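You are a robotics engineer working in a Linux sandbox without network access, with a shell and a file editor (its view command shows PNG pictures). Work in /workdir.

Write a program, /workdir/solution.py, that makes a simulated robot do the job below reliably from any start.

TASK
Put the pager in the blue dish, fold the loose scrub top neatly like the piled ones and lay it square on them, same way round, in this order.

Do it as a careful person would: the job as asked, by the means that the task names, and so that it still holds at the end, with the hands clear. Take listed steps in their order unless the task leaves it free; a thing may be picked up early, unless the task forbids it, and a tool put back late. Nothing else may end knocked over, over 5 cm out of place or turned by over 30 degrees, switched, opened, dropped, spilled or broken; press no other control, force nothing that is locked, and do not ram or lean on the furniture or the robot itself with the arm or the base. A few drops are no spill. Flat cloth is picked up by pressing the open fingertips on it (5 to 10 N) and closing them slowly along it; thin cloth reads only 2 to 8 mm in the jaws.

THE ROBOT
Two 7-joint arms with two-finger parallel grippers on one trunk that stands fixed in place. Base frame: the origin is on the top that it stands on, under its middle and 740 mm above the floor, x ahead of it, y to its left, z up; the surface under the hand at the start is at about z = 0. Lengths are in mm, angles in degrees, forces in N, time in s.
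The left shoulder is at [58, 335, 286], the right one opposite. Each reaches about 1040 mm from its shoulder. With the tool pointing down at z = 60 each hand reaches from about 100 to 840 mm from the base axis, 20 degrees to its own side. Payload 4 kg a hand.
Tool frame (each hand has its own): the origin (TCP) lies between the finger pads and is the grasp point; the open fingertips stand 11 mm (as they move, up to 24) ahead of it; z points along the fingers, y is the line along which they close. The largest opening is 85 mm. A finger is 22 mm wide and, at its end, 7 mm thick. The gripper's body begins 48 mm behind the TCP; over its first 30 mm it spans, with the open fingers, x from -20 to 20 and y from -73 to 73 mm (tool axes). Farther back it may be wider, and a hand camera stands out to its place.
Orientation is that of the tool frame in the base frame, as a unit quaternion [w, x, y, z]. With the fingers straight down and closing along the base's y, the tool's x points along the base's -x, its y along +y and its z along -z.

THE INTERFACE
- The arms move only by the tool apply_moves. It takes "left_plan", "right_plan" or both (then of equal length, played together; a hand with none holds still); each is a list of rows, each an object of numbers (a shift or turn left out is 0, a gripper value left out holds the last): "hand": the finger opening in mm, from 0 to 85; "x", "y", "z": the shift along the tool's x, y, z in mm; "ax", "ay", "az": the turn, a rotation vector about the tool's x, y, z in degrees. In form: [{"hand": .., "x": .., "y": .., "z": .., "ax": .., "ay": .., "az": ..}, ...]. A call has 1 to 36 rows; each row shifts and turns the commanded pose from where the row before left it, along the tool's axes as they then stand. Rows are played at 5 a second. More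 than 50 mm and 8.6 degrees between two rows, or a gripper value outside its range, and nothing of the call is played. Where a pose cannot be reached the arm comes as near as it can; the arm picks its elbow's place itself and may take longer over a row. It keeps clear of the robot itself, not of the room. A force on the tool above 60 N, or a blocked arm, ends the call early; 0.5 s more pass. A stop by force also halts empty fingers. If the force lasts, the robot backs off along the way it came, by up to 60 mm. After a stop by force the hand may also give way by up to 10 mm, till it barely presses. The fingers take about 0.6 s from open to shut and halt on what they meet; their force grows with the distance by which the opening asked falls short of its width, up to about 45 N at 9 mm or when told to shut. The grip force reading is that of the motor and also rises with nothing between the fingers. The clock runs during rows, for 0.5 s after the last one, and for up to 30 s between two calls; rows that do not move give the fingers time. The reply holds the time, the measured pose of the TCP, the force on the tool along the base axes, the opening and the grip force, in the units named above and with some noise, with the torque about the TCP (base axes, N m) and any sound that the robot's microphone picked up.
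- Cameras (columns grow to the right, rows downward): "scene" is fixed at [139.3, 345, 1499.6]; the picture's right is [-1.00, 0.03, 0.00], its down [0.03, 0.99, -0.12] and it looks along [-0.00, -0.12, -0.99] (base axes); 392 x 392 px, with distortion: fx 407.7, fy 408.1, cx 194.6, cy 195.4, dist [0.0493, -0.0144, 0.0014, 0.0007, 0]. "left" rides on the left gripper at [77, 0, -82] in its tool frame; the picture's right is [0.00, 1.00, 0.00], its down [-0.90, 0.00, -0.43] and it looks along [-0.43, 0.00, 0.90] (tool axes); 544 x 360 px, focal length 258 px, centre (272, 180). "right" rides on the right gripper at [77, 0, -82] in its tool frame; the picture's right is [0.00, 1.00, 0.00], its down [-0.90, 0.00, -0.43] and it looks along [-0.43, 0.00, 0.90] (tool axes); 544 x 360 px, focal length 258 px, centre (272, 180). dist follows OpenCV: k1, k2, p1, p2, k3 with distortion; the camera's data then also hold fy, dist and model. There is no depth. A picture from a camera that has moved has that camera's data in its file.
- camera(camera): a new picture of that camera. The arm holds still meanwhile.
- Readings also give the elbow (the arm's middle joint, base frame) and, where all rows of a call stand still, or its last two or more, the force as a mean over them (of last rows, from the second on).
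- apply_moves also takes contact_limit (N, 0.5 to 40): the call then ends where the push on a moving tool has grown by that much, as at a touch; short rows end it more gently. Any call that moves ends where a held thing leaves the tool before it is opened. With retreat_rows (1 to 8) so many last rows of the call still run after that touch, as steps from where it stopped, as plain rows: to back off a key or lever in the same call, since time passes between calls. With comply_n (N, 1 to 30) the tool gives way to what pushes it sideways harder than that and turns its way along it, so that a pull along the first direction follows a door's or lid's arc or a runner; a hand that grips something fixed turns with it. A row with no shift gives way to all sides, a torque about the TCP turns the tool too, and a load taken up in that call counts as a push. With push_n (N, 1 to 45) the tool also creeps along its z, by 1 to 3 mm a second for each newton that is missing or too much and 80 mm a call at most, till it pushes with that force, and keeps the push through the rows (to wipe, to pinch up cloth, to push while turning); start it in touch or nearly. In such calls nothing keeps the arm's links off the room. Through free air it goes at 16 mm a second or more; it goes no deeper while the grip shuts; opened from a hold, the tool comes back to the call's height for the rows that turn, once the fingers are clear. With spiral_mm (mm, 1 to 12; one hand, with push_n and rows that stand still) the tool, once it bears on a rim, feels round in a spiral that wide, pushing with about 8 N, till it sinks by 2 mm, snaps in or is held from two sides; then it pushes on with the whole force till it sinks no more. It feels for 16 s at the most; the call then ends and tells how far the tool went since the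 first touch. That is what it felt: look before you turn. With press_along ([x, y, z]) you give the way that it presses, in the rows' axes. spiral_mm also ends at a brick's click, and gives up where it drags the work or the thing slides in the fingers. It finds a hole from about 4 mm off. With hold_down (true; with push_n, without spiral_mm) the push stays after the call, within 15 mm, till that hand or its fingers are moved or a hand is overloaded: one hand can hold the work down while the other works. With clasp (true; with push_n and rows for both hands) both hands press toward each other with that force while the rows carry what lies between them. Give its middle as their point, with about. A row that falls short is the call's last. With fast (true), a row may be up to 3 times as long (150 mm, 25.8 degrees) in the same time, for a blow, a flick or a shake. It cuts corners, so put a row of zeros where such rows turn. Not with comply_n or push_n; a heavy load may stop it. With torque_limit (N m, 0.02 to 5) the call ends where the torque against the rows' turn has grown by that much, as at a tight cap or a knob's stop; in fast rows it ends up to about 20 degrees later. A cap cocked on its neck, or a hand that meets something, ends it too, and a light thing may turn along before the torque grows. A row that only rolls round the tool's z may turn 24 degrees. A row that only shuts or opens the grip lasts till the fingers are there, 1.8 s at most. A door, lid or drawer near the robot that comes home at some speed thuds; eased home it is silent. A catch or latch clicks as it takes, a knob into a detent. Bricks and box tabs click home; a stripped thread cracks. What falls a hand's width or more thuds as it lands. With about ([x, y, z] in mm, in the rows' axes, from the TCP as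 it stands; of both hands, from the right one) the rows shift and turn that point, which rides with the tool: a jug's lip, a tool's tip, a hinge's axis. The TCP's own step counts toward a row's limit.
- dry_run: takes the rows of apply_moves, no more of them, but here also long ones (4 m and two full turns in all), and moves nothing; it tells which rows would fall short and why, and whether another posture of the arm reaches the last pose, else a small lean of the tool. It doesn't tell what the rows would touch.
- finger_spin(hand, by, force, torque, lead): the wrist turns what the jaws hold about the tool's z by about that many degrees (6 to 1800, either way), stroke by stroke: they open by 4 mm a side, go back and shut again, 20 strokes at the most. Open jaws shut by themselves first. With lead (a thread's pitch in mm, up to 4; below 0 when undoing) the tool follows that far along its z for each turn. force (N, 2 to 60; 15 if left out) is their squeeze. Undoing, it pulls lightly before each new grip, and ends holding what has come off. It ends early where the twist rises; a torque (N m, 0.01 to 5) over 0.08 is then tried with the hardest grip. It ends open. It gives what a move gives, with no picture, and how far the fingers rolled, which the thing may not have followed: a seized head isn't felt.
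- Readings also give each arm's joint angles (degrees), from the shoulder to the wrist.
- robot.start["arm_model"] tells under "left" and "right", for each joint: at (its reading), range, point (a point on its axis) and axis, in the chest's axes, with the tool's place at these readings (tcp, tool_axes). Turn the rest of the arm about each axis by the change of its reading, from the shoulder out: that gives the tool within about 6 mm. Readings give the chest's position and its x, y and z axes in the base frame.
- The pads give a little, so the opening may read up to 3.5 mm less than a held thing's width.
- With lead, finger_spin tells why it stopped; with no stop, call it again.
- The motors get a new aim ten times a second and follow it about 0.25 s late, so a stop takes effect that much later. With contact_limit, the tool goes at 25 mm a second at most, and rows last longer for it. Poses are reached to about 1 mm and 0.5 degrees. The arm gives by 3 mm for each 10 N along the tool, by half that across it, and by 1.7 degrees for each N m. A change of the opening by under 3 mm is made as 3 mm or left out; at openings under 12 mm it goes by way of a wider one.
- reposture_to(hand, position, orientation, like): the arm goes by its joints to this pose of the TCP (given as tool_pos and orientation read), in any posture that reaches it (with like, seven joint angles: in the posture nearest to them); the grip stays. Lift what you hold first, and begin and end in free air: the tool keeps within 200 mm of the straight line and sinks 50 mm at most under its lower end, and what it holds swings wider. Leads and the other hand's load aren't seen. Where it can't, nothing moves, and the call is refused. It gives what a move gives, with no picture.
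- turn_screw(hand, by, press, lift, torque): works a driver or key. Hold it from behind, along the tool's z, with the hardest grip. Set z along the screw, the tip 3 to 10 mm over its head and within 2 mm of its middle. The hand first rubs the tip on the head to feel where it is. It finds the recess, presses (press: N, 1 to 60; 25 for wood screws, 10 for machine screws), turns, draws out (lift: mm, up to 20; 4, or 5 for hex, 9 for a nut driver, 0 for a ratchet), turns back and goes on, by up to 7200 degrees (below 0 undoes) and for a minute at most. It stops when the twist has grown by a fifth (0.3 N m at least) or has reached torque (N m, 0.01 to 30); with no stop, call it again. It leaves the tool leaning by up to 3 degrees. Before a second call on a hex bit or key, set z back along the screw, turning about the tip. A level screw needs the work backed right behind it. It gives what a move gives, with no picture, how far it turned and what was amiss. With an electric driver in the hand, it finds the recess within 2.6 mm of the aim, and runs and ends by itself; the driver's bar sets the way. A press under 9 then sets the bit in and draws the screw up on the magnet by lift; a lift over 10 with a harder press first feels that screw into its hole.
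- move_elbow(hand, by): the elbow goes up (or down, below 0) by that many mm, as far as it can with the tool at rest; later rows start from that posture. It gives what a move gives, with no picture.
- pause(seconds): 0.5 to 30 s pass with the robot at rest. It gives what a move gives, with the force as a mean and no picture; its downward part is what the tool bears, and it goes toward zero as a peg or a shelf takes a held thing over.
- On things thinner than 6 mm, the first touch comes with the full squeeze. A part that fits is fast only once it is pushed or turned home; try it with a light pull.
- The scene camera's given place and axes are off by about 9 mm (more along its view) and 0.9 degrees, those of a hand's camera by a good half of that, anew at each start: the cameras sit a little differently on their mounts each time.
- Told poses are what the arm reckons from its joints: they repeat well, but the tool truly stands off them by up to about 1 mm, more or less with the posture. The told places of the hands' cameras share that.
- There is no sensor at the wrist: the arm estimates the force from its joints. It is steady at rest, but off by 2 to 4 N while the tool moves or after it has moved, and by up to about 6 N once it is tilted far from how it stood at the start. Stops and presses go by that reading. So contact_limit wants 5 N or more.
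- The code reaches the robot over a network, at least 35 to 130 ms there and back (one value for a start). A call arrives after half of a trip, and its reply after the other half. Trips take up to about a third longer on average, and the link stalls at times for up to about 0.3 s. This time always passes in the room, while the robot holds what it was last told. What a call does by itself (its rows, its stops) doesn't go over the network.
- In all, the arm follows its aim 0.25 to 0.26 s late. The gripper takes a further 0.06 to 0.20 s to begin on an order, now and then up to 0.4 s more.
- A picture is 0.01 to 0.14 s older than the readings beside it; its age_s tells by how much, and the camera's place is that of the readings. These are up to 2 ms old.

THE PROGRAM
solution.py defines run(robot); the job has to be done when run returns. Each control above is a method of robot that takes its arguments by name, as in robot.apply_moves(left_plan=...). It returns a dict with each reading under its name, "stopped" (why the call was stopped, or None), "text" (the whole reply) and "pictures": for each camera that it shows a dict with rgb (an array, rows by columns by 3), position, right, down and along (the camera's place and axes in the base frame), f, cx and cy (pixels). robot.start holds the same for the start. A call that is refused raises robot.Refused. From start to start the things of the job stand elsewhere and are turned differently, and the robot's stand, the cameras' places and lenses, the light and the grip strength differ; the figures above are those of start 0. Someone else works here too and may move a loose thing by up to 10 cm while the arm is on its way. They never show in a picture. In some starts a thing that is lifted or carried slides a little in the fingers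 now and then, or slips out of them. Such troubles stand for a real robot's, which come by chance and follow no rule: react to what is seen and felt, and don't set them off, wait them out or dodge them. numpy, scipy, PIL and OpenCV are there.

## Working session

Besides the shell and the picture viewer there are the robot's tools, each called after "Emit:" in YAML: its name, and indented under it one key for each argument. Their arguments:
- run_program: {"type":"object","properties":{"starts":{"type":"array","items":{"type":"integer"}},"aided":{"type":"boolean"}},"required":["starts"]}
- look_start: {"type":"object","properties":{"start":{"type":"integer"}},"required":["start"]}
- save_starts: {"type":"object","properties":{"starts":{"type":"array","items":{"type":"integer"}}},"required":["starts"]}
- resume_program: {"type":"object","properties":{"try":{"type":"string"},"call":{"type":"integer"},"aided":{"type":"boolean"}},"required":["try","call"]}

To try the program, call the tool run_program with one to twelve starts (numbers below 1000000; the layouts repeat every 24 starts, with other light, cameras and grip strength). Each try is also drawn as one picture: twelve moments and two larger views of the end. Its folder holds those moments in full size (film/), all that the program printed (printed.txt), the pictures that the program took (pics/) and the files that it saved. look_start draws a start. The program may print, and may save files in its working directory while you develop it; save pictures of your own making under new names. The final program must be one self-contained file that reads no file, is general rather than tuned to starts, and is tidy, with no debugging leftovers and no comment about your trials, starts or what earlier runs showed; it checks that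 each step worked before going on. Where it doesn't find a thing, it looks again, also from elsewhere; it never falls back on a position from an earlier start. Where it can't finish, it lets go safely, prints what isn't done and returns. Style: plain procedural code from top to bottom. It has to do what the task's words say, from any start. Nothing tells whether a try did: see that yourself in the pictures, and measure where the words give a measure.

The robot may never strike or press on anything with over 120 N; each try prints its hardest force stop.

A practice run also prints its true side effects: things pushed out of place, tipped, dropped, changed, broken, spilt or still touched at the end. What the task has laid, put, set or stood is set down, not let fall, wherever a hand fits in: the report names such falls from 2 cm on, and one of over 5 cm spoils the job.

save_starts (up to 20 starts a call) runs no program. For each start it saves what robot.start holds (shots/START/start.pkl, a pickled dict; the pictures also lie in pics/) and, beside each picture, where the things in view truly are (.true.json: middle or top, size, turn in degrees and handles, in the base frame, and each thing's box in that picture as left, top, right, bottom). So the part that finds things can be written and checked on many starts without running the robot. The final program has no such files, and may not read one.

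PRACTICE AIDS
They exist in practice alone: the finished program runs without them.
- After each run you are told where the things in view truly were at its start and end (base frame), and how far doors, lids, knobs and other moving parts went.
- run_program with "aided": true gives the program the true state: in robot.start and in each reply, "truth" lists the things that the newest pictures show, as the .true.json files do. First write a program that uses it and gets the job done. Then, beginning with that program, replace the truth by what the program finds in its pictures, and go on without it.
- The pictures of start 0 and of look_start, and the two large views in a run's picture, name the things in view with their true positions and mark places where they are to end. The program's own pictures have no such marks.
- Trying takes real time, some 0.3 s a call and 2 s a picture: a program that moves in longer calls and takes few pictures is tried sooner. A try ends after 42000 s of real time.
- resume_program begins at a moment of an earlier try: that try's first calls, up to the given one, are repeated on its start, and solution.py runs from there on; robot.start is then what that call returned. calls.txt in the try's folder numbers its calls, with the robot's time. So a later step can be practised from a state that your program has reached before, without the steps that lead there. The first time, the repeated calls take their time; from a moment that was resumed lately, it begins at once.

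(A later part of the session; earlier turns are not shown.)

```bash
cd /workdir && sed -n 1,420p solution.py
```

```text
"""Put the pager in the blue dish, then fold the loose scrub top and lay it on the pile.

The top is spread face up, turned over with one side folded, folded on the other side and
across, and laid on the pile face up. Every step starts from a new picture.
Lengths are in mm, angles in degrees. A frame is (origin xy, azimuth of its x axis).
"""
import cv2
import numpy as np
from scipy.spatial.transform import Rotation

HANDS = ("left", "right")
SHOULDER = {"left": np.array([58.0, 335.0, 286.0]), "right": np.array([58.0, -335.0, 286.0])}
UPPER_ARM, FOREARM, HAND, TIPS = 420.0, 314.0, 309.0, 20.0

TABLE_DEPTH = 715.0
PAGER_SIZE, PAGER_HEIGHT = (72.0, 46.0), 20.0
DISH_SIZE, DISH_HEIGHT = (150.0, 110.0), 25.0
PILE_SIZE = (368.0, 282.0)
PILE_OUTLINE = [(-181, -140), (148, -140), (157, -90), (176, -76), (162, -35), (162, 35),
                (176, 76), (157, 90), (148, 140), (-181, 140), (-181, -140)]

# The top's cut: x runs from the middle of the neck away from the hem, y to the left of that.
NECKLINE = [(0, 0), (3, 35), (10, 60), (20, 76), (2, 91), (-41, 208), (-126, 364)]
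COLLAR_TIP, HEM = 20.0, -660.0
LETTERING = (-172.0, -75.0)
SHOULDER_WIDTH, HEM_WIDTH = 280.0, 277.0

state = {}


class Trouble(Exception):
    """A step did not work out."""


# ---------------------------------------------------------------- geometry

def unit(angle):
    return np.array([np.cos(np.radians(angle)), np.sin(np.radians(angle))])


def azimuth(vector):
    return float(np.degrees(np.arctan2(vector[1], vector[0])))


def wrap(angle, period=360.0):
    return (angle + period / 2) % period - period / 2


def norm(vector):
    return float(np.linalg.norm(vector))


def xyz(xy, z):
    return np.array([xy[0], xy[1], z], float)


def axes_of(frame):
    return np.array([unit(frame[1]), unit(frame[1] + 90)])


def to_base(frame, points):
    return frame[0] + np.asarray(points, float) @ axes_of(frame)


def to_local(frame, points):
    return (np.asarray(points, float) - frame[0]) @ axes_of(frame).T


def rectangle(size):
    x, y = size[0] / 2, size[1] / 2
    return [(x, -y), (x, y), (-x, y), (-x, -y), (x, -y)]


def clearance(frame, size, points):
    """How far points lie outside a rectangle about a frame's origin; negative inside it."""
    beyond = abs(to_local(frame, points)) - np.array(size) / 2
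    return np.linalg.norm(np.maximum(beyond, 0), axis=-1) + np.minimum(beyond.max(-1), 0)


def shoulder_x(y):
    """Where the top's upper edge is, at y from its middle."""
    return float(np.interp(abs(y), [p[1] for p in NECKLINE], [p[0] for p in NECKLINE]))


def neck_outline(right, left):
    """The top's upper edge from y = right to y = left."""
    ys = sorted({right, left} | {s * y for _, y in NECKLINE for s in (-1, 1) if right < s * y < left})
    return [(shoulder_x(y), y) for y in ys]



# ---------------------------------------------------------------- arms
# An aim is (x, y, z, heading, lean x, lean y): the fingers point down with the camera on the
# side of the heading, and are then leaned about their tips by so many degrees toward x and y.

def reading(hand, name):
    return state["reply"][f"{hand}_{name}"]


def pose_of(hand):
    w, x, y, z = reading(hand, "orientation")
    return np.array(reading(hand, "tool_pos"), float), Rotation.from_quat([x, y, z, w]).as_matrix()


def orientation(heading, lean):
    c, s = unit(heading)
    down = np.array([[c, s, 0], [s, -c, 0], [0, 0, -1]])
    return Rotation.from_rotvec([lean[1], -lean[0], 0], degrees=True).as_matrix() @ down


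def tip_swing(axes):
    """How far a lean about the TCP carries the fingertips."""
    return TIPS * (axes[:, 2] + (0, 0, 1))


def pose_at(target):
    axes = orientation(target[3], target[4:])
    return target[:3] - tip_swing(axes), axes


def outward(hand, position):
    return azimuth(position[:2] - SHOULDER[hand][:2])


def aim_now(hand):
    """The hand's present aim, its heading counted the way the wrist is wound."""
    position, axes = pose_of(hand)
    lean = np.degrees(np.arccos(np.clip(-axes[2, 2], -1, 1))) * unit(azimuth(axes[:, 2]))
    heading = -azimuth(orientation(0, lean).T @ axes[:, 0])
    wound = outward(hand, position) + reading(hand, "joint angles")[6] * (-1 if hand == "left" else 1)
    return np.array([*(position + tip_swing(axes)), wound + wrap(heading - wound), *lean])


def strain(hand, position, leans):
    """For each lean, how far the arm is outside its easy range at this place, or its wrist behind the table."""
    tilt = np.radians(np.linalg.norm(leans, axis=1))
    fingers = np.column_stack([np.radians(leans) * np.sinc(tilt / np.pi)[:, None], -np.cos(tilt)])
    wrist = position - (0, 0, TIPS) - (HAND + TIPS) * fingers - SHOULDER[hand]
    span, radius = np.linalg.norm(wrist, axis=1), np.linalg.norm(wrist[:, :2], axis=1)
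    bend = np.arccos(np.clip((FOREARM ** 2 + span ** 2 - UPPER_ARM ** 2) / (2 * FOREARM * span), -1, 1))
    slope = np.arctan2(wrist[:, 2], radius) - bend
    forearm = np.column_stack([np.cos(slope)[:, None] * wrist[:, :2] / radius[:, None], np.sin(slope)])
    kink = np.degrees(np.arccos(np.clip((forearm * fingers).sum(1), -1, 1)))
    excess = [3 * (span - 711), 3 * (275 - span), 10 * (kink - 106), 150 - radius]
    if "room" in state:
        excess.append(-3 * (to_local(state["room"], (wrist + SHOULDER[hand])[:, :2])[:, 0] + TABLE_DEPTH))
    return (np.maximum(excess, 0) ** 2).sum(0)


def aim(hand, xy, z, heading, lean=(0, 0), level=False):
    """An aim with the asked lean, or the nearest one in easy reach; level keeps the fingertips level."""
    span = np.arange(-76, 77, 2.0)
    changes = span[:, None] * unit(heading) if level else np.stack(np.meshgrid(span, span), -1).reshape(-1, 2)
    position = xyz(xy, z)
    lean = lean + changes[np.argmin(strain(hand, position, lean + changes) + (changes ** 2).sum(1))]
    out = outward(hand, position)
    return np.array([*position, out + wrap(heading - out), *lean])


def shifted(start, xy=(0, 0), z=0):
    return start + [xy[0], xy[1], z, 0, 0, 0]


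def play(paths, openings=(), **options):
    """Plays one row for each aim of each hand's path; the first rows set these openings."""
    for first in range(0, max(map(len, paths.values())), 36):
        plans = {}
        for hand, path in paths.items():
            position, axes = pose_of(hand)
            rows = plans[f"{hand}_plan"] = []
            for k, target in enumerate(path[first:first + 36], first):
                goal, goal_axes = pose_at(target)
                shift = axes.T @ (goal - position)
                turn = Rotation.from_matrix(axes.T @ goal_axes).as_rotvec(degrees=True)
                shift, turn = shift * 49.5 / max(49.5, norm(shift)), turn * 8.5 / max(8.5, norm(turn))
                position, axes = position + axes @ shift, axes @ Rotation.from_rotvec(turn, degrees=True).as_matrix()
                rows.append(dict(zip(("x", "y", "z", "ax", "ay", "az"), np.round([*shift, *turn], 3).tolist())))
                if k < len(openings):
                    rows[-1]["hand"] = float(openings[k])
        state["reply"] = state["robot"].apply_moves(**plans, **options)
        if state["reply"]["stopped"]:
            if "contact_limit" not in options:
                raise Trouble(state["reply"]["stopped"])
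            return


def move(ways, step=45, opening=None, **options):
    """Moves the hands together through their lists of aims, by at most step mm a row."""
    paths = {hand: [aim_now(hand)] for hand in ways}
    for targets in zip(*ways.values()):
        changes = [target - paths[hand][-1] for hand, target in zip(ways, targets)]
        count = int(np.ceil(max(max(norm(change[:3]) / step, norm(change[3:]) / 7.5, 1) for change in changes)))
        for hand, change in zip(ways, changes):
            start = paths[hand][-1]
            paths[hand] += [start + change * k / count for k in range(1, count + 1)]
    play({hand: path[1:] for hand, path in paths.items()}, [] if opening is None else [opening], **options)


def untwist(hand, target):
    """Brings the arm to an aim in free air by its joints, with the elbow up."""
    sign, out = (-1 if hand == "left" else 1), outward(hand, target)
    position, axes = pose_at(target)
    x, y, z, w = Rotation.from_matrix(axes).as_quat().tolist()
    like = [sign * out, 30, 0, 80, 0, 70, sign * float(target[3] - out)]
    try:
        state["reply"] = state["robot"].reposture_to(hand=hand, position=position.tolist(), orientation=[w, x, y, z],
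                                                     like=like)
    except state["robot"].Refused as refusal:
        if norm(target - aim_now(hand)) > 40:
            raise Trouble(f"the {hand} arm cannot get there") from refusal


def travel(targets):
    """Brings the open hands through free air to {hand: aim}, unless they are there."""
    if any(norm(target - aim_now(hand)) > 6 or reading(hand, "width") < 80 for hand, target in targets.items()):
        move({hand: [target] for hand, target in targets.items()}, opening=85)
    for hand, target in targets.items():
        if norm(target - aim_now(hand)) > 40 or abs(reading(hand, "joint angles")[2]) > 60:
            untwist(hand, target)


def set_opening(hands, opening):
    play({hand: [aim_now(hand)] for hand in hands}, [opening])


def rise(hands, by=80):
    move({hand: [shifted(aim_now(hand), z=by)] for hand in hands})


def tip_height(target, opening=0):
    """How high an aim is when the fingertips touch the table."""
    axes = orientation(target[3], target[4:])
    return TIPS - axes[2, 2] * (np.interp(opening, [0, 40, 60, 85], [23, 22, 19, 11]) - TIPS) + 11 * abs(axes[2, 0])


def holds(hand):
    return reading(hand, "width") > 1.0


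def pinch(spots, opening=36, height=1.5, inward=None, tilt=0, creep=0, sweep=0):
    """Pinches up cloth at {hand: (xy, heading, lean toward the heading)}.

    At an edge, inward points onto the cloth: tilt lowers the outer finger, which first sweeps
    the edge inward with the inner one in the air, and the hand creeps inward as it shuts.
    """
    way = np.zeros(2) if inward is None else unit(inward)
    todo = list(spots)
    for attempt in range(3):
        ways = {}
        for hand in todo:
            xy, heading, lean = spots[hand]
            target = aim(hand, xy, 22, heading, tilt * way + lean * unit(heading), level=True)
            down = shifted(target, z=height + tip_height(target) - 22)
            steep = down + [0, 0, 6, 0, *(9 * way)] if sweep else down
            ways[hand] = [shifted(steep, -sweep * way, z) for z in (70, 40, 10, 4, 0)]
            if sweep:
                ways[hand] += [shifted(steep, -share * sweep * way) for share in (0.75, 0.5, 0.25, 0)] + [down]
        move(ways, opening=opening)
        shares = np.array([0, *np.linspace(0, 1, max(7, round(opening / 7))), 1])
        play({hand: [shifted(aim_now(hand), share * creep * way) for share in shares] for hand in todo},
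             opening * (1 - shares), push_n=7.5 + attempt)
        todo = [hand for hand in todo if not holds(hand)]
        if not todo:
            return
        rise(todo, 40)
        opening = min(85, opening + 8)
    raise Trouble("the fingers could not pinch up the cloth")


def lean_grip(hand, lean):
    """Leans a hand that has pinched up a ridge along that ridge, its grip loosened so as not to twist it."""
    start = aim_now(hand)
    target = np.array([*start[:4], *(lean * unit(outward(hand, start)))])
    target[2] = tip_height(target) + 7
    set_opening([hand], 30)
    move({hand: [shifted(start, z=4), target]})
    set_opening([hand], 0)


def carry(ways, step=35):
    """Carries pinched cloth through {hand: [(xy, z, heading), ...]}."""
    move({hand: [aim(hand, *point) for point in way] for hand, way in ways.items()}, step)
    if any(reading(hand, "width") < 0.3 for hand in ways):
        raise Trouble("the cloth slipped out of the fingers")


def release(direction, stroke, opening=36):
    """Opens the hands and strokes the cloth's end flat along a direction, through [(distance, rise, lean), ...]."""
    dips = {hand: opening / 2 * abs(pose_of(hand)[1][2, 1]) for hand in HANDS}
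    play({hand: [shifted(aim_now(hand), z=max(0, dip - 4))] for hand, dip in dips.items()}, [opening])
    way, starts = unit(direction), {hand: aim_now(hand) for hand in HANDS}
    move({hand: [aim(hand, start[:2] + d * way, start[2] + z, start[3], start[4:] + lean * way) for d, z, lean in stroke]
          for hand, start in starts.items()}, 15)
    rise(HANDS, 85)


def unpinch(direction, opening, floor):
    """Sets pinched ridges down with their feet toward a direction, and draws them flat by the finger on that side."""
    way, paths, tugs, shares, dip = unit(direction), {}, {}, np.linspace(0.12, 1, 12), 0.17

    def tilt_error(target):
        closing = orientation(target[3], target[4:])[:, 1]
        return abs(closing[2] * np.sign(closing[:2] @ way) + dip)

    for hand, outboard in zip(HANDS, (unit(direction - 90), unit(direction + 90))):
        start = aim_now(hand)
        turn = np.array([0, 0, 0, 1, 0, 0] if norm(start[4:]) > 40 else [0, 0, 0, 0, *way])
        ends = [aim(hand, start[:2] + x * way + y * outboard, floor + 35, start[3], start[4:])
                for x, y in ((-27, 0), (opening / 2 + 9, 4))]
        first, last = (min((end + angle * turn for angle in range(-25, 26)), key=tilt_error) for end in ends)
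        paths[hand] = [first + share * (last - first) for share in shares]
        for share, target in zip(shares, paths[hand]):
            target[2] = floor + 7 - 3 * share + tip_height(target, share * opening) + share * opening / 2 * dip
        tugs[hand] = [shifted(paths[hand][-1], x * way + y * outboard, z) for x, y, z in
                      ((0, 0, 30), (-18, -3, 30), (-18, -3, -1), (-18, -3, -1), (12, 5, -1), (12, 5, -1), (12, 5, 45))]
    move({hand: path[:1] for hand, path in paths.items()}, 10)
    play(paths, opening * shares)
    move(tugs, 10)


def pat(spots, heading, z):
    """Pats the cloth down to height z at {hand: xy}."""
    ways = {}
    for hand, xy in spots.items():
        target = aim(hand, xy, z + 50, heading)
        ways[hand] = [shifted(target, z=tip_height(target) - 50 + higher) for higher in (45, 20, 10, 0, 0, 75)]
    move(ways, 25, opening=16)
# ---------------------------------------------------------------- pictures

def project(picture, points):
    """Pixels of base points; those behind the camera fall outside the picture."""
    ray = points - picture["position"]
    depth = np.maximum(ray @ picture["along"], 1e-3)
    return np.stack([picture["cx"] + picture["f"] * (ray @ picture["right"]) / depth,
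                     picture["cy"] + picture["f"] * (ray @ picture["down"]) / depth], -1)


def sample(pictures, name, xy, z):
    """The named map's values at places at height z, each from the nearest camera that shows it; else nan."""
    points = np.concatenate([xy, np.full(xy.shape[:-1] + (1,), float(z))], -1)
    values, nearest = np.full(xy.shape[:-1], np.nan, np.float32), np.inf
    for picture in pictures:
        pixels = np.clip(project(picture, points), -10, 5000).astype(np.float32)
        seen = cv2.remap(picture[name], pixels[..., 0], pixels[..., 1], cv2.INTER_LINEAR, borderValue=np.nan)
        distance = np.where(np.isnan(seen), np.inf, np.linalg.norm(points - picture["position"], axis=-1))
        values, nearest = np.where(distance < nearest, seen, values), np.minimum(distance, nearest)
    return values


def finger_edges(side, opening):
    """Points on four edges of an open fingertip, in the tool frame, clockwise for the right one."""
    inner, outer, tip = side * opening / 2, side * (opening / 2 + 7.3), 11.0
    edges = [((11, outer, tip - 11), (11, outer, tip - 2)),
             ((11, outer - side, tip), (11, inner + 1.5 * side, tip)),
             ((9, inner, tip), (-8, inner, tip)),
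             ((-10.5, inner, tip - 3), (-10.5, inner, tip - 22))]
    return np.array([np.linspace(a, b, 8) for a, b in edges])


def corrected(picture, error):
    """The picture with its camera shifted along its own axes and rolled."""
    right, down, along = picture["right"], picture["down"], picture["along"]
    return dict(picture, position=picture["position"] + error[0] * right + error[1] * down + error[2] * along,
                right=right + error[3] * down, down=down - error[3] * right)


def mount_error(picture, pose, opening):
    """The correction that puts the open fingertips where the picture has them; None if unclear."""
    light = np.log(cv2.GaussianBlur(picture["rgb"].astype(np.float32).mean(2), (0, 0), 0.8) + 10)
    error = np.zeros(4)
    for search in (np.arange(-36, 36.1, 1.0), np.arange(-4, 4.1, 0.2)):
        shifts = np.stack(np.meshgrid(search, search), -1).reshape(-1, 2)
        camera, rows, found = corrected(picture, error), [], []
        for side in (-1, 1):
            points = pose[0] + finger_edges(side, opening) @ pose[1].T
            pixels = project(camera, points)
            along = pixels[:, -1:] - pixels[:, :1]
            across = 1.5 * side * along[..., ::-1] * [-1, 1] / np.linalg.norm(along, axis=2, keepdims=True)
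            contrast = 0
            for sign in (1, -1):
                at = ((pixels + sign * across).reshape(-1, 2) + shifts[:, None]).astype(np.float32)
                contrast = contrast + sign * cv2.remap(light, at[..., 0], at[..., 1], cv2.INTER_LINEAR)
            score = np.sqrt(np.maximum(contrast.reshape(-1, 4, 8).mean(2), 0)).mean(1)
            if score.max() < 0.45:
                return None
            u, v = (pixels[2, 0] - [picture["cx"], picture["cy"]]) / picture["f"]
            depth = (points[2, 0] - camera["position"]) @ camera["along"]
            rows += [[-1 / depth, 0, u / depth, v], [0, -1 / depth, v / depth, -u]]
            found += list(shifts[score.argmax()] / picture["f"])
        error = error + np.linalg.solve(rows, found)
    return error


def prepare(picture, pose, opening, error):
    """The picture with its camera corrected, and maps of what it shows (nan where the fingers are)."""
    picture = corrected(picture, error)
    rgb = cv2.GaussianBlur(picture["rgb"].astype(np.float32), (0, 0), 0.7) + 2
    plain = rgb[rgb.max(2) < 1.3 * rgb.min(2)]
    if len(plain) > 2000:
        light = plain.mean(1)
        white = np.median(plain[light >= np.percentile(light, 70)], 0)
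    else:
        white = np.full(3, 2 * np.median(rgb))
    rgb = rgb / white
    red, green, blue = rgb[..., 0], rgb[..., 1], rgb[..., 2]
    cloth = np.minimum(((green - red) / (green + red) - 0.12) * 8, (1.17 - blue / green) * 5)
    cloth = np.where(rgb.max(2) < 0.09, -1, cloth)
    dish = np.minimum(blue / red - 1.9, (blue / green - 1.45) * 2)
    lime = np.where(green > red, np.clip((green - blue) / (green + blue) * 10 - 0.3, 0, 1), 0) * (cloth < 0)
    tips = project(picture, pose[0] + np.array([[13, -opening / 2, 26 - opening / 6],
                                                [-11, -opening / 2, 26 - opening / 6],
                                                [-11, opening / 2, 26 - opening / 6]]) @ pose[1].T)
    rows, columns = np.mgrid[:rgb.shape[0], :rgb.shape[1]]
    aside = abs(columns - tips[1:, 0].mean()) - (tips[2, 0] - tips[1, 0]) / 2
    below = rows - tips[0, 1] + 1
    hidden = (below > 0) & (aside > -6) & ((aside < 38 + 1.3 * below) | (below > 80)) | (below > 115)
    maps = {"cloth": np.clip(cloth, -1, 1), "dish": np.clip(dish, -1, 1), "light": rgb.mean(2), "lime": lime}
    for name, image in maps.items():
        picture[name] = np.where(hidden, np.nan, image).astype(np.float32)
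    return picture
```

```bash
cd /workdir && sed -n 420,830p solution.py
```

```text
    return picture


def plan_view(pictures, name, middle, reach, z, step):
    """A map of the named kind on the plane at height z, and the place of each of its cells."""
    span = np.arange(-reach, reach, step)
    cells = np.asarray(middle) + np.stack(np.meshgrid(span, span, indexing="ij"), -1)
    return sample(pictures, name, cells, z), cells


def patches(pictures, name, middle, reach, z, step=2.0, close=6.0):
    """Connected patches of the named kind, holes filled, largest first."""
    values, cells = plan_view(pictures, name, middle, reach, z, step)
    kernel = np.ones((2 * round(close / step / 2) + 1,) * 2, np.uint8)
    mask = cv2.morphologyEx((values > 0).astype(np.uint8), cv2.MORPH_CLOSE, kernel)
    unseen, found = cv2.dilate(np.isnan(values).astype(np.uint8), np.ones((5, 5), np.uint8)), []
    for contour in cv2.findContours(mask, cv2.RETR_EXTERNAL, cv2.CHAIN_APPROX_NONE)[0]:
        area = cv2.contourArea(contour) * step ** 2
        if area > 500:
            border = cells[contour[:, 0, 1], contour[:, 0, 0]]
            centre, size, angle = cv2.minAreaRect(border.astype(np.float32))
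            found.append({"frame": (np.array(centre), angle if size[0] > size[1] else angle + 90),
                          "size": np.array([max(size), min(size)]) + step, "area": area, "border": border,
                          "whole": unseen[contour[:, 0, 1], contour[:, 0, 0]].mean() < 0.12})
    return sorted(found, key=lambda patch: -patch["area"])


def stations(lines, spacing=6.0):
    """Points along counter-clockwise outlines, with their outward normals."""
    points, normals = [], []
    for line in lines:
        for a, b in zip(np.array(line[:-1], float), np.array(line[1:], float)):
            count = max(1, round(norm(b - a) / spacing))
            points += [a + (b - a) * (k + 0.5) / count for k in range(count)]
            normals += [unit(azimuth(b - a) - 90)] * count
    return np.array(points), np.array(normals)


def edge_gaps(pictures, name, points, normals, z, reach):
    """How far along each normal the nearest outer edge lies, and which points are in view."""
    steps = np.arange(-reach - 4, reach + 4.1, 1.0)
    values = sample(pictures, name, points[:, None] + steps[:, None] * normals[:, None], z)
    leaves = (values[:, :-7] > 0) & (values[:, 3:-4] > 0) & (values[:, 4:-3] <= 0) & (values[:, 7:] <= 0)
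    at = steps[3:-4] + 0.5
    nearest = np.where(leaves, abs(at), np.inf).argmin(1)
    return np.where(leaves.any(1), at[nearest], np.nan), np.isfinite(values[:, len(steps) // 2])


def align(pictures, name, lines, frame, z, reach=40, slack=4.0):
    """Moves a frame till its outlines lie on the picture's edges. Also gives the share that does."""
    local, local_normals = stations(lines)
    for scale in np.geomspace(reach, slack, 8):
        points, normals = to_base(frame, local), local_normals @ axes_of(frame)
        gaps, _ = edge_gaps(pictures, name, points, normals, z, min(reach, round(2 * scale)))
        pivot, seen = points.mean(0), np.isfinite(gaps)
        arms = points - pivot
        rows = np.column_stack([normals, (arms[:, 0] * normals[:, 1] - arms[:, 1] * normals[:, 0]) / 100])[seen]
        weighted = rows / (1 + (gaps[seen, None] / scale * 2) ** 2)
        move = np.linalg.solve(weighted.T @ rows + 0.3 * np.eye(3), weighted.T @ gaps[seen])
        turn = np.degrees(move[2] / 100)
        frame = (to_base((pivot + move[:2], turn), frame[0] - pivot), frame[1] + turn)
    gaps, in_view = edge_gaps(pictures, name, to_base(frame, local), local_normals @ axes_of(frame), z, reach)
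    return frame, (abs(gaps) < slack).sum() / max(in_view.sum(), 0.4 * len(local))


def edge_point(pictures, frame, point, facing, length=50, z=8, reach=45):
    """The cloth's edge near a point of a frame, facing that way, in the frame; None if unseen."""
    points = point + np.arange(-length / 2, length / 2 + 1, 4.0)[:, None] * unit(facing + 90)
    normals = np.tile(unit(facing + frame[1]), (len(points), 1))
    gaps, _ = edge_gaps(pictures, "cloth", to_base(frame, points), normals, z, reach)
    return point + np.nanmedian(gaps) * unit(facing) if np.isfinite(gaps).mean() > 0.4 else None


def lettering(pictures, middle, reach, z):
    """Middle and direction of the white lettering on the cloth, or None."""
    values, cells = plan_view(pictures, "cloth", middle, reach, z, 1.5)
    light, _ = plan_view(pictures, "light", middle, reach, z, 1.5)
    cloth = (values > 0).astype(np.uint8)
    if not cloth.any():
        return None
    inside = cv2.erode(cv2.morphologyEx(cloth, cv2.MORPH_CLOSE, np.ones((21, 21), np.uint8)), np.ones((7, 7), np.uint8))
    letters = ((inside > 0) & (values < 0.6) & (light > 1.22 * np.median(light[cloth > 0]))).astype(np.uint8)
    count, labels = cv2.connectedComponents(cv2.dilate(letters, np.ones((7, 7), np.uint8)))
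    best = None
    for label in range(1, count):
        points = cells[(labels == label) & (letters > 0)]
        if len(points) > 60:
            spread, directions = np.linalg.eigh(np.cov(points.T))
            if 18 < np.sqrt(spread[1]) < 40 and np.sqrt(spread[0]) < 9 and (best is None or len(points) > best[0]):
                best = len(points), points.mean(0), azimuth(directions[:, 1])
    return best and best[1:]




# ---------------------------------------------------------------- finding the things

def find_table_edge(pictures):
    """The table's far edge as a frame whose x points off the table, or None."""
    points, slopes = [], []
    for picture in pictures:
        light, cells = plan_view([picture], "light", (450, 0), 800, 0, 4.0)
        things = np.fmax(*[sample([picture], name, cells, 0) for name in ("cloth", "dish")]) > 0
        slope = np.stack(np.gradient(np.log(light + 0.1)), -1)
        keep = (np.linalg.norm(slope, axis=2) > 0.02) & (cv2.dilate(things.astype(np.uint8), np.ones((9, 9))) == 0)
        points.append(cells[keep])
        slopes.append(np.clip(slope[keep], -0.2, 0.2))
    points, slopes = np.concatenate(points), np.concatenate(slopes)
    best, bell = (0, 0, 0), np.exp(-(np.arange(-6, 7) / 3) ** 2)
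    for angles in (np.arange(-80, 80.1, 1.0), np.arange(-1, 1.01, 0.2)):
        for angle in best[1] + angles:
            drops = np.histogram(points @ unit(angle), np.arange(199, 1000, 2), weights=-slopes @ unit(angle))[0]
            drops = np.convolve(drops, bell, "same")
            best = max(best, (drops.max(), angle, 200 + 2 * drops.argmax()))
    return (best[2] * unit(best[1]), best[1]) if best[0] > 12 else None


def find_pager(pictures, middle, reach, z=PAGER_HEIGHT):
    """The pager's frame, by matching a drawing of its face, or None."""
    best, angles = (0, np.asarray(middle), 0), np.arange(0, 360, 15.0)
    for step in (2.0, 1.0):
        span = np.arange(-46, 46.1, step)
        grid = np.stack(np.meshgrid(span, span, indexing="ij"), -1)
        light, cells = plan_view(pictures, "light", best[1], reach + 46, z, step)
        lime = np.nan_to_num(sample(pictures, "lime", cells, z))
        coloured = np.fmax(*[sample(pictures, name, cells, z) for name in ("cloth", "dish")]) > 0
        light = np.where(coloured | np.isnan(light), 0.7, np.minimum(light, 0.9)).astype(np.float32)
        half, best = len(span) // 2, (0, *best[1:])
        for angle in best[2] + angles:
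            x, y = np.moveaxis(to_local((0, angle), grid), -1, 0)
            display = (abs(x) < 30) & (abs(y - 7) < 10)
            keys = (abs(x) < 26) & (abs(wrap(x, 19)) < 6) & (abs(y + 13) < 4)
            body = (abs(x) < PAGER_SIZE[0] / 2) & (abs(y) < PAGER_SIZE[1] / 2) & ~display & ~keys
            score = 0
            for seen, drawn in ((light, ~body), (lime, display)):
                drawn = cv2.GaussianBlur(drawn.astype(np.float32), (0, 0), 2 / step)
                spread = np.sqrt(abs(cv2.blur(seen ** 2, x.shape) - cv2.blur(seen, x.shape) ** 2)) + 0.02
                match = cv2.filter2D(seen, -1, (drawn - drawn.mean()) / drawn.std() / drawn.size) / spread
                score = score + match[half:-half, half:-half] / 2
            row, column = np.unravel_index(score.argmax(), score.shape)
            if score[row, column] > best[0]:
                best = score[row, column], cells[row + half, column + half], angle
        reach, angles = 8, np.arange(-12, 12.1, 1.5)
    return best[1:] if best[0] > 0.48 else None


def find_dish(pictures, middle, reach):
    """The blue dish's frame, or None."""
    for picture in pictures:
        for patch in patches([picture], "dish", middle, reach, DISH_HEIGHT / 2):
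            if patch["whole"] and np.all(abs(patch["size"] - 8 - DISH_SIZE) < 22):
                return patch["frame"]
    return None


def find_pile(pictures, middle, reach, z):
    """The frame of the pile's top piece, x toward its collar, or None."""
    for picture in pictures:
        for patch in patches([picture], "cloth", middle, reach, z, 4.0):
            if patch["whole"] and np.all(abs(patch["size"] - PILE_SIZE) < 50):
                centre, angle = patch["frame"]
                fits = [align([picture], "cloth", [PILE_OUTLINE], (centre, angle + turn), z, 24) for turn in (0, 180)]
                frame, share = max(fits, key=lambda fit: fit[1])
                if share > 0.45:
                    return frame
    return None


def find_outline(pictures, name, outline, guess, z, reach=40):
    """The frame near a guessed one in which an outline lies on the picture's edges, or None."""
    frame, share = align(pictures, name, [outline], guess, z, reach)
    return frame if share > 0.55 else None


def find_loose_top(pictures, middle, reach):
    """The loose top's frame, from its lettering and the shoulder on that side, or None."""
    for picture in pictures:
        for patch in patches([picture], "cloth", middle, reach, 6, 4.0):
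            found = patch["size"][0] > 450 and lettering([picture], patch["frame"][0], 220, 8)
            for turn in (-90, 90) if found else ():
                guess = (to_base((found[0], found[1] + turn), np.negative(LETTERING)), found[1] + turn)
                frame, share = align([picture], "cloth", [neck_outline(-340, -60)], guess, 4, 30)
                if share > 0.7:
                    return frame
    return None


def find_hem_corner(pictures, top):
    """The hem's corner that lay under the flat sleeve, as a frame with the cloth between its axes."""
    near = to_base(top, (-145, -375))
    borders = [patch["border"] for patch in patches(pictures, "cloth", near, 160, 2) if patch["area"] > 3000]
    borders = [border for border in borders if np.median(to_local(state["room"], border)[:, 1]) > 0]
    if not borders:
        return None
    tip = borders[0][np.argmax(borders[0] @ unit(top[1] - 70))]
    return find_outline(pictures, "cloth", [(0, 90), (0, 0), (90, 0)], (tip, top[1] + 65), 2, 25)


def find_strip_end(pictures, body, half_widths):
    """The hem's two corners, near the robot and far from it, in the body's frame; None if unseen."""
    corners = []
    for side, half in zip((1, -1), half_widths):
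        edge = edge_point(pictures, body, (HEM + 60, side * half), side * 90)
        if edge is None:
            return None
        hem = edge_point(pictures, body, (HEM, edge[1] - side * 25), 180, 30)
        corners.append(np.array([HEM if hem is None else hem[0], edge[1]]))
    return corners


def find_shoulders(pictures, packet):
    """The folded top's shoulder edges and its sides beside them, left and right; None if unseen."""
    sides = [edge_point(pictures, packet, (-35, side * SHOULDER_WIDTH / 2), side * 90, 24, 10, 35) for side in (1, -1)]
    ends = [edge_point(pictures, packet, (0, side * 108), 0, 16, 3, 30) for side in (1, -1)]
    if any(edge is None for edge in sides + ends):
        return None
    return np.array([[end[0], side[1]] for end, side in zip(ends, sides)])


def find_packet(pictures, guess):
    """The folded top's frame (origin between its shoulders) and its length from there; None if unseen."""
    for patch in patches(pictures, "cloth", guess[0], 300, 12, 1.5):
        if patch["whole"] and np.all(abs(patch["size"] - PILE_SIZE) < 70):
            frame = (patch["frame"][0], guess[1] + wrap(patch["frame"][1] - guess[1], 180))
            edges = [edge_point(pictures, frame, (x, side * patch["size"][1] / 2), side * 90, 60, 12)
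                     for x in (-120, 90) for side in (1, -1)]
            if all(edge is not None for edge in edges):
                back, front = to_base(frame, (edges[0] + edges[1]) / 2), to_base(frame, (edges[2] + edges[3]) / 2)
                frame = (front, azimuth(front - back))
                outline = to_local(frame, patch["border"])[:, 0]
                shoulders = find_shoulders(pictures, (to_base(frame, (outline.max() - 22, 0)), frame[1]))
                if shoulders is not None:
                    front = outline.max() - 22 + shoulders[:, 0].mean()
                    return (to_base(frame, (front, 0)), frame[1]), front - np.percentile(outline, 8)
    return None


# ---------------------------------------------------------------- looking

def look(hand):
    """A prepared picture from a hand's camera; the first ones also tell how it sits on its mount."""
    picture = state["robot"].camera(camera=hand)["pictures"][hand]
    pose, opening, errors = pose_of(hand), reading(hand, "width"), state["mount errors"][hand]
    if opening > 80 and len(errors) < 5:
        error = mount_error(picture, pose, opening)
        if error is not None:
            errors.append(error)
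    return prepare(picture, pose, opening, np.median(errors, 0) if errors else np.zeros(4))


def viewpoint(hand, xy, z, heading):
    """An aim at height z that shows xy; where the hand has to lean, it stays back."""
    lean, inward = 6 * unit(heading) * (z > 350), -unit(outward(hand, xy))
    for back in range(0, 400, 20):
        target = aim(hand, xy + back * inward, z, heading, lean)
        if z * np.tan(np.radians((lean - target[4:]) @ inward)) < back + 40:
            break
    return target


def hover(spots):
    """Brings the open hands to where they show {hand: (xy, z, heading)}."""
    travel({hand: viewpoint(hand, *spot) for hand, spot in spots.items()})


def seek(hand, name, spot, find):
    """Looks from (xy, z, heading) till find() sees the thing, from higher up and other sides if need be."""
    xy, z, heading = spot
    for higher, turn in ((0, 0), (100, -35), (min(300, 520 - z), 25)):
        hover({hand: (xy, z + higher, heading + turn)})
        found = find([look(hand)])
        if found is not None:
            return found
    raise Trouble(f"could not find {name}")


def easy_heading(hand, xy, heading):
    """This heading or its opposite: the one that winds the wrist less and keeps the camera off the robot."""
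    out = outward(hand, xy)

    def trouble(angle):
        posts = (np.zeros(2), SHOULDER[HANDS[hand == "left"]][:2])
        return abs(angle - out) + 2 * max(0, 150 - min(norm(xy + 77 * unit(angle) - post) for post in posts))

    return min((out + wrap(heading + turn - out) for turn in (0, 180)), key=trouble)


# ---------------------------------------------------------------- places
# In the room's frame x = 0 is the table's far edge and y = 0 the side of the pile.
# The top is folded in a lane along the robot's front: x = 0 is its near fold, y = 0 its hem.

def room(x, y):
    return to_base(state["room"], (x, y))


def in_room(xy):
    return to_local(state["room"], xy)


def lane(x, y):
    return to_base(state["lane"], (x, y))


def facing(angle):
    return state["lane"][1] + angle


def off_pile(points):
    return clearance(state["pile"], PILE_SIZE, points)


def set_room(edge, pile):
    side = to_local(edge, to_base(pile, PILE_OUTLINE))[:, 1].max() + 8
    state["room"], state["pile"] = (to_base(edge, (0, side)), edge[1]), pile


def set_lane():
    """Lays the lane clear of the pile, the dish, the arms' feet and the table's edges.

    Its side is 1 if it lies to the robot's left, where both hands reach the hem, and -1 if it
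    lies to the right, where both reach the shoulders.
    """
    origins = np.stack(np.meshgrid(np.arange(80, 190, 3.0), np.arange(-600, 0, 3.0)), -1).reshape(-1, 1, 2)
    cloth = [(x, y) for x in range(0, 391, 39) for y in (0, 40, 80, 120, 250, 400, 550)]
    choices = []
    for angle in range(-15, 16):
        frames = (origins, angle)
        pile = off_pile(to_base(frames, cloth)).min(1)
        hand, collar = (clearance(state["dish"], DISH_SIZE, to_base(frames, points)).min(1) for points in
                        ([(-45, 640), (0, 655)], [(60, 685), (135, 670), (210, 685), (340, 625)]))
        depths = -in_room(to_base(frames, [(415, 550), (275, 650), (0, 0)]))[..., 0]
        feet = -to_local(frames, [SHOULDER[name][:2] for name in HANDS])[..., 0].max(1)
        wishes = ((pile, 44, 4), (pile, 56, 0.1), (hand, 12, 2), (collar, 0, 0.1), (feet, 100, 0.5),
                  (depths.min(1), 22, 1), (TABLE_DEPTH - depths.max(1), 0, 2))
        cost = sum(weight * np.maximum(least - gap, 0) ** 2 for gap, least, weight in wishes)
        ahead, aside = (to_base(frames, (0, -HEM / 2))[:, 0] @ axes_of((0, angle)).T).T
        cost = cost + 2 * angle ** 2 + 0.1 * (ahead - 167) ** 2 + 0.02 * (abs(aside) - 210) ** 2
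        choices.append((cost.min(), angle, origins[cost.argmin(), 0]))
    _, angle, origin = min(choices)
    state["lane"] = (origin, float(angle))
    state["side"] = 1 if lane(0, -HEM / 2)[1] > 0 else -1


# ---------------------------------------------------------------- the steps

def survey():
    """Finds the table's edge, the pile, the loose top, the dish and the pager."""
    finders = {"edge": find_table_edge,
               "pile": lambda pictures: find_pile(pictures, (450, 0), 850, 50),
               "top": lambda pictures: find_loose_top(pictures, (450, 0), 850),
               "dish": lambda pictures: find_dish(pictures, (450, 0), 850),
               "pager": lambda pictures: find_pager(pictures[-1:], (350, -200), 550)
               or find_pager(pictures[-2:-1], (350, 200), 550)}
    found = dict.fromkeys(finders)
    for spots in (((380, 300), (380, -300)), ((450, 50), (680, -470)), ((250, 600), (300, -100))):
        travel({hand: aim(hand, spot, 490, 0, (12, 0)) for hand, spot in zip(HANDS, spots)})
        pictures = [look(hand) for hand in HANDS]
        found = {name: found[name] or find(pictures) for name, find in finders.items()}
        if all(found.values()):
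            state.update(found)
            set_room(found["edge"], found["pile"])
            return
    raise Trouble("could not find the " + " or the ".join(name for name in found if not found[name]))


def locate_pager(hand, near):
    """The pager's frame as seen from right above it."""
    for _ in range(4):
        pager = seek(hand, "the pager", (near[0], 150, easy_heading(hand, near[0], near[1])),
                     lambda pictures: find_pager(pictures, near[0], 1.1 * reading(hand, "tool_pos")[2]))
        if norm(pager[0] - pose_of(hand)[0][:2]) < 25 and pose_of(hand)[0][2] < 200:
            break
        near = pager
    return pager


def pick_pager(hand, pager):
    """Grips the pager across its width, with the fingertips just clear of what it lies on."""
    heading = easy_heading(hand, pager[0], pager[1])
    move({hand: [aim(hand, pager[0], z, heading, level=True) for z in (90, 50)]}, opening=70)
    move({hand: [aim(hand, pager[0], 22, heading, level=True)]}, 10, contact_limit=8)
    if state["reply"]["stopped"]:
        rise([hand], 5)
    set_opening([hand], 37)
    if abs(reading(hand, "width") - PAGER_SIZE[1]) > 6:
        raise Trouble("the fingers missed the pager")
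    return aim_now(hand)[2]


def bring_pager(hand, grip_height):
    """Carries the pager low over the table and sets it down in the dish, wherever that now is."""
    start, dish, z = aim_now(hand), state["dish"], grip_height + 45
    heading = easy_heading(hand, dish[0], dish[1] + 90)
    ys = in_room(start[:2])[1], in_room(dish[0])[1]
    way = [shifted(start, z=45)]
    if abs(ys[1] - ys[0]) > 250:
        way += [aim(hand, room(-150, y), z, turn) for y, turn in zip(np.linspace(*ys, 5)[[1, 3]], (start[3], heading))]
    move({hand: way + [aim(hand, dish[0], z, heading)]}, 35)
    seen = find_outline([look(hand)], "dish", rectangle(DISH_SIZE), dish, DISH_HEIGHT - 2)
    for higher in (130, 260):
        if seen is None:
            move({hand: [aim(hand, dish[0], z + higher, heading)]})
            seen = find_dish([look(hand)], dish[0], 300)
    if seen is None:
        raise Trouble("could not find the dish")
    state["dish"], heading = seen, heading + wrap(seen[1] + 90 - heading, 180)
    move({hand: [aim(hand, seen[0], height, heading, level=True) for height in (z, z - 12)]})
    for limit in (6, 8):
        move({hand: [aim(hand, seen[0], 22, heading, level=True)]}, 10, contact_limit=limit)
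        if aim_now(hand)[2] < grip_height + 9:
            break
```

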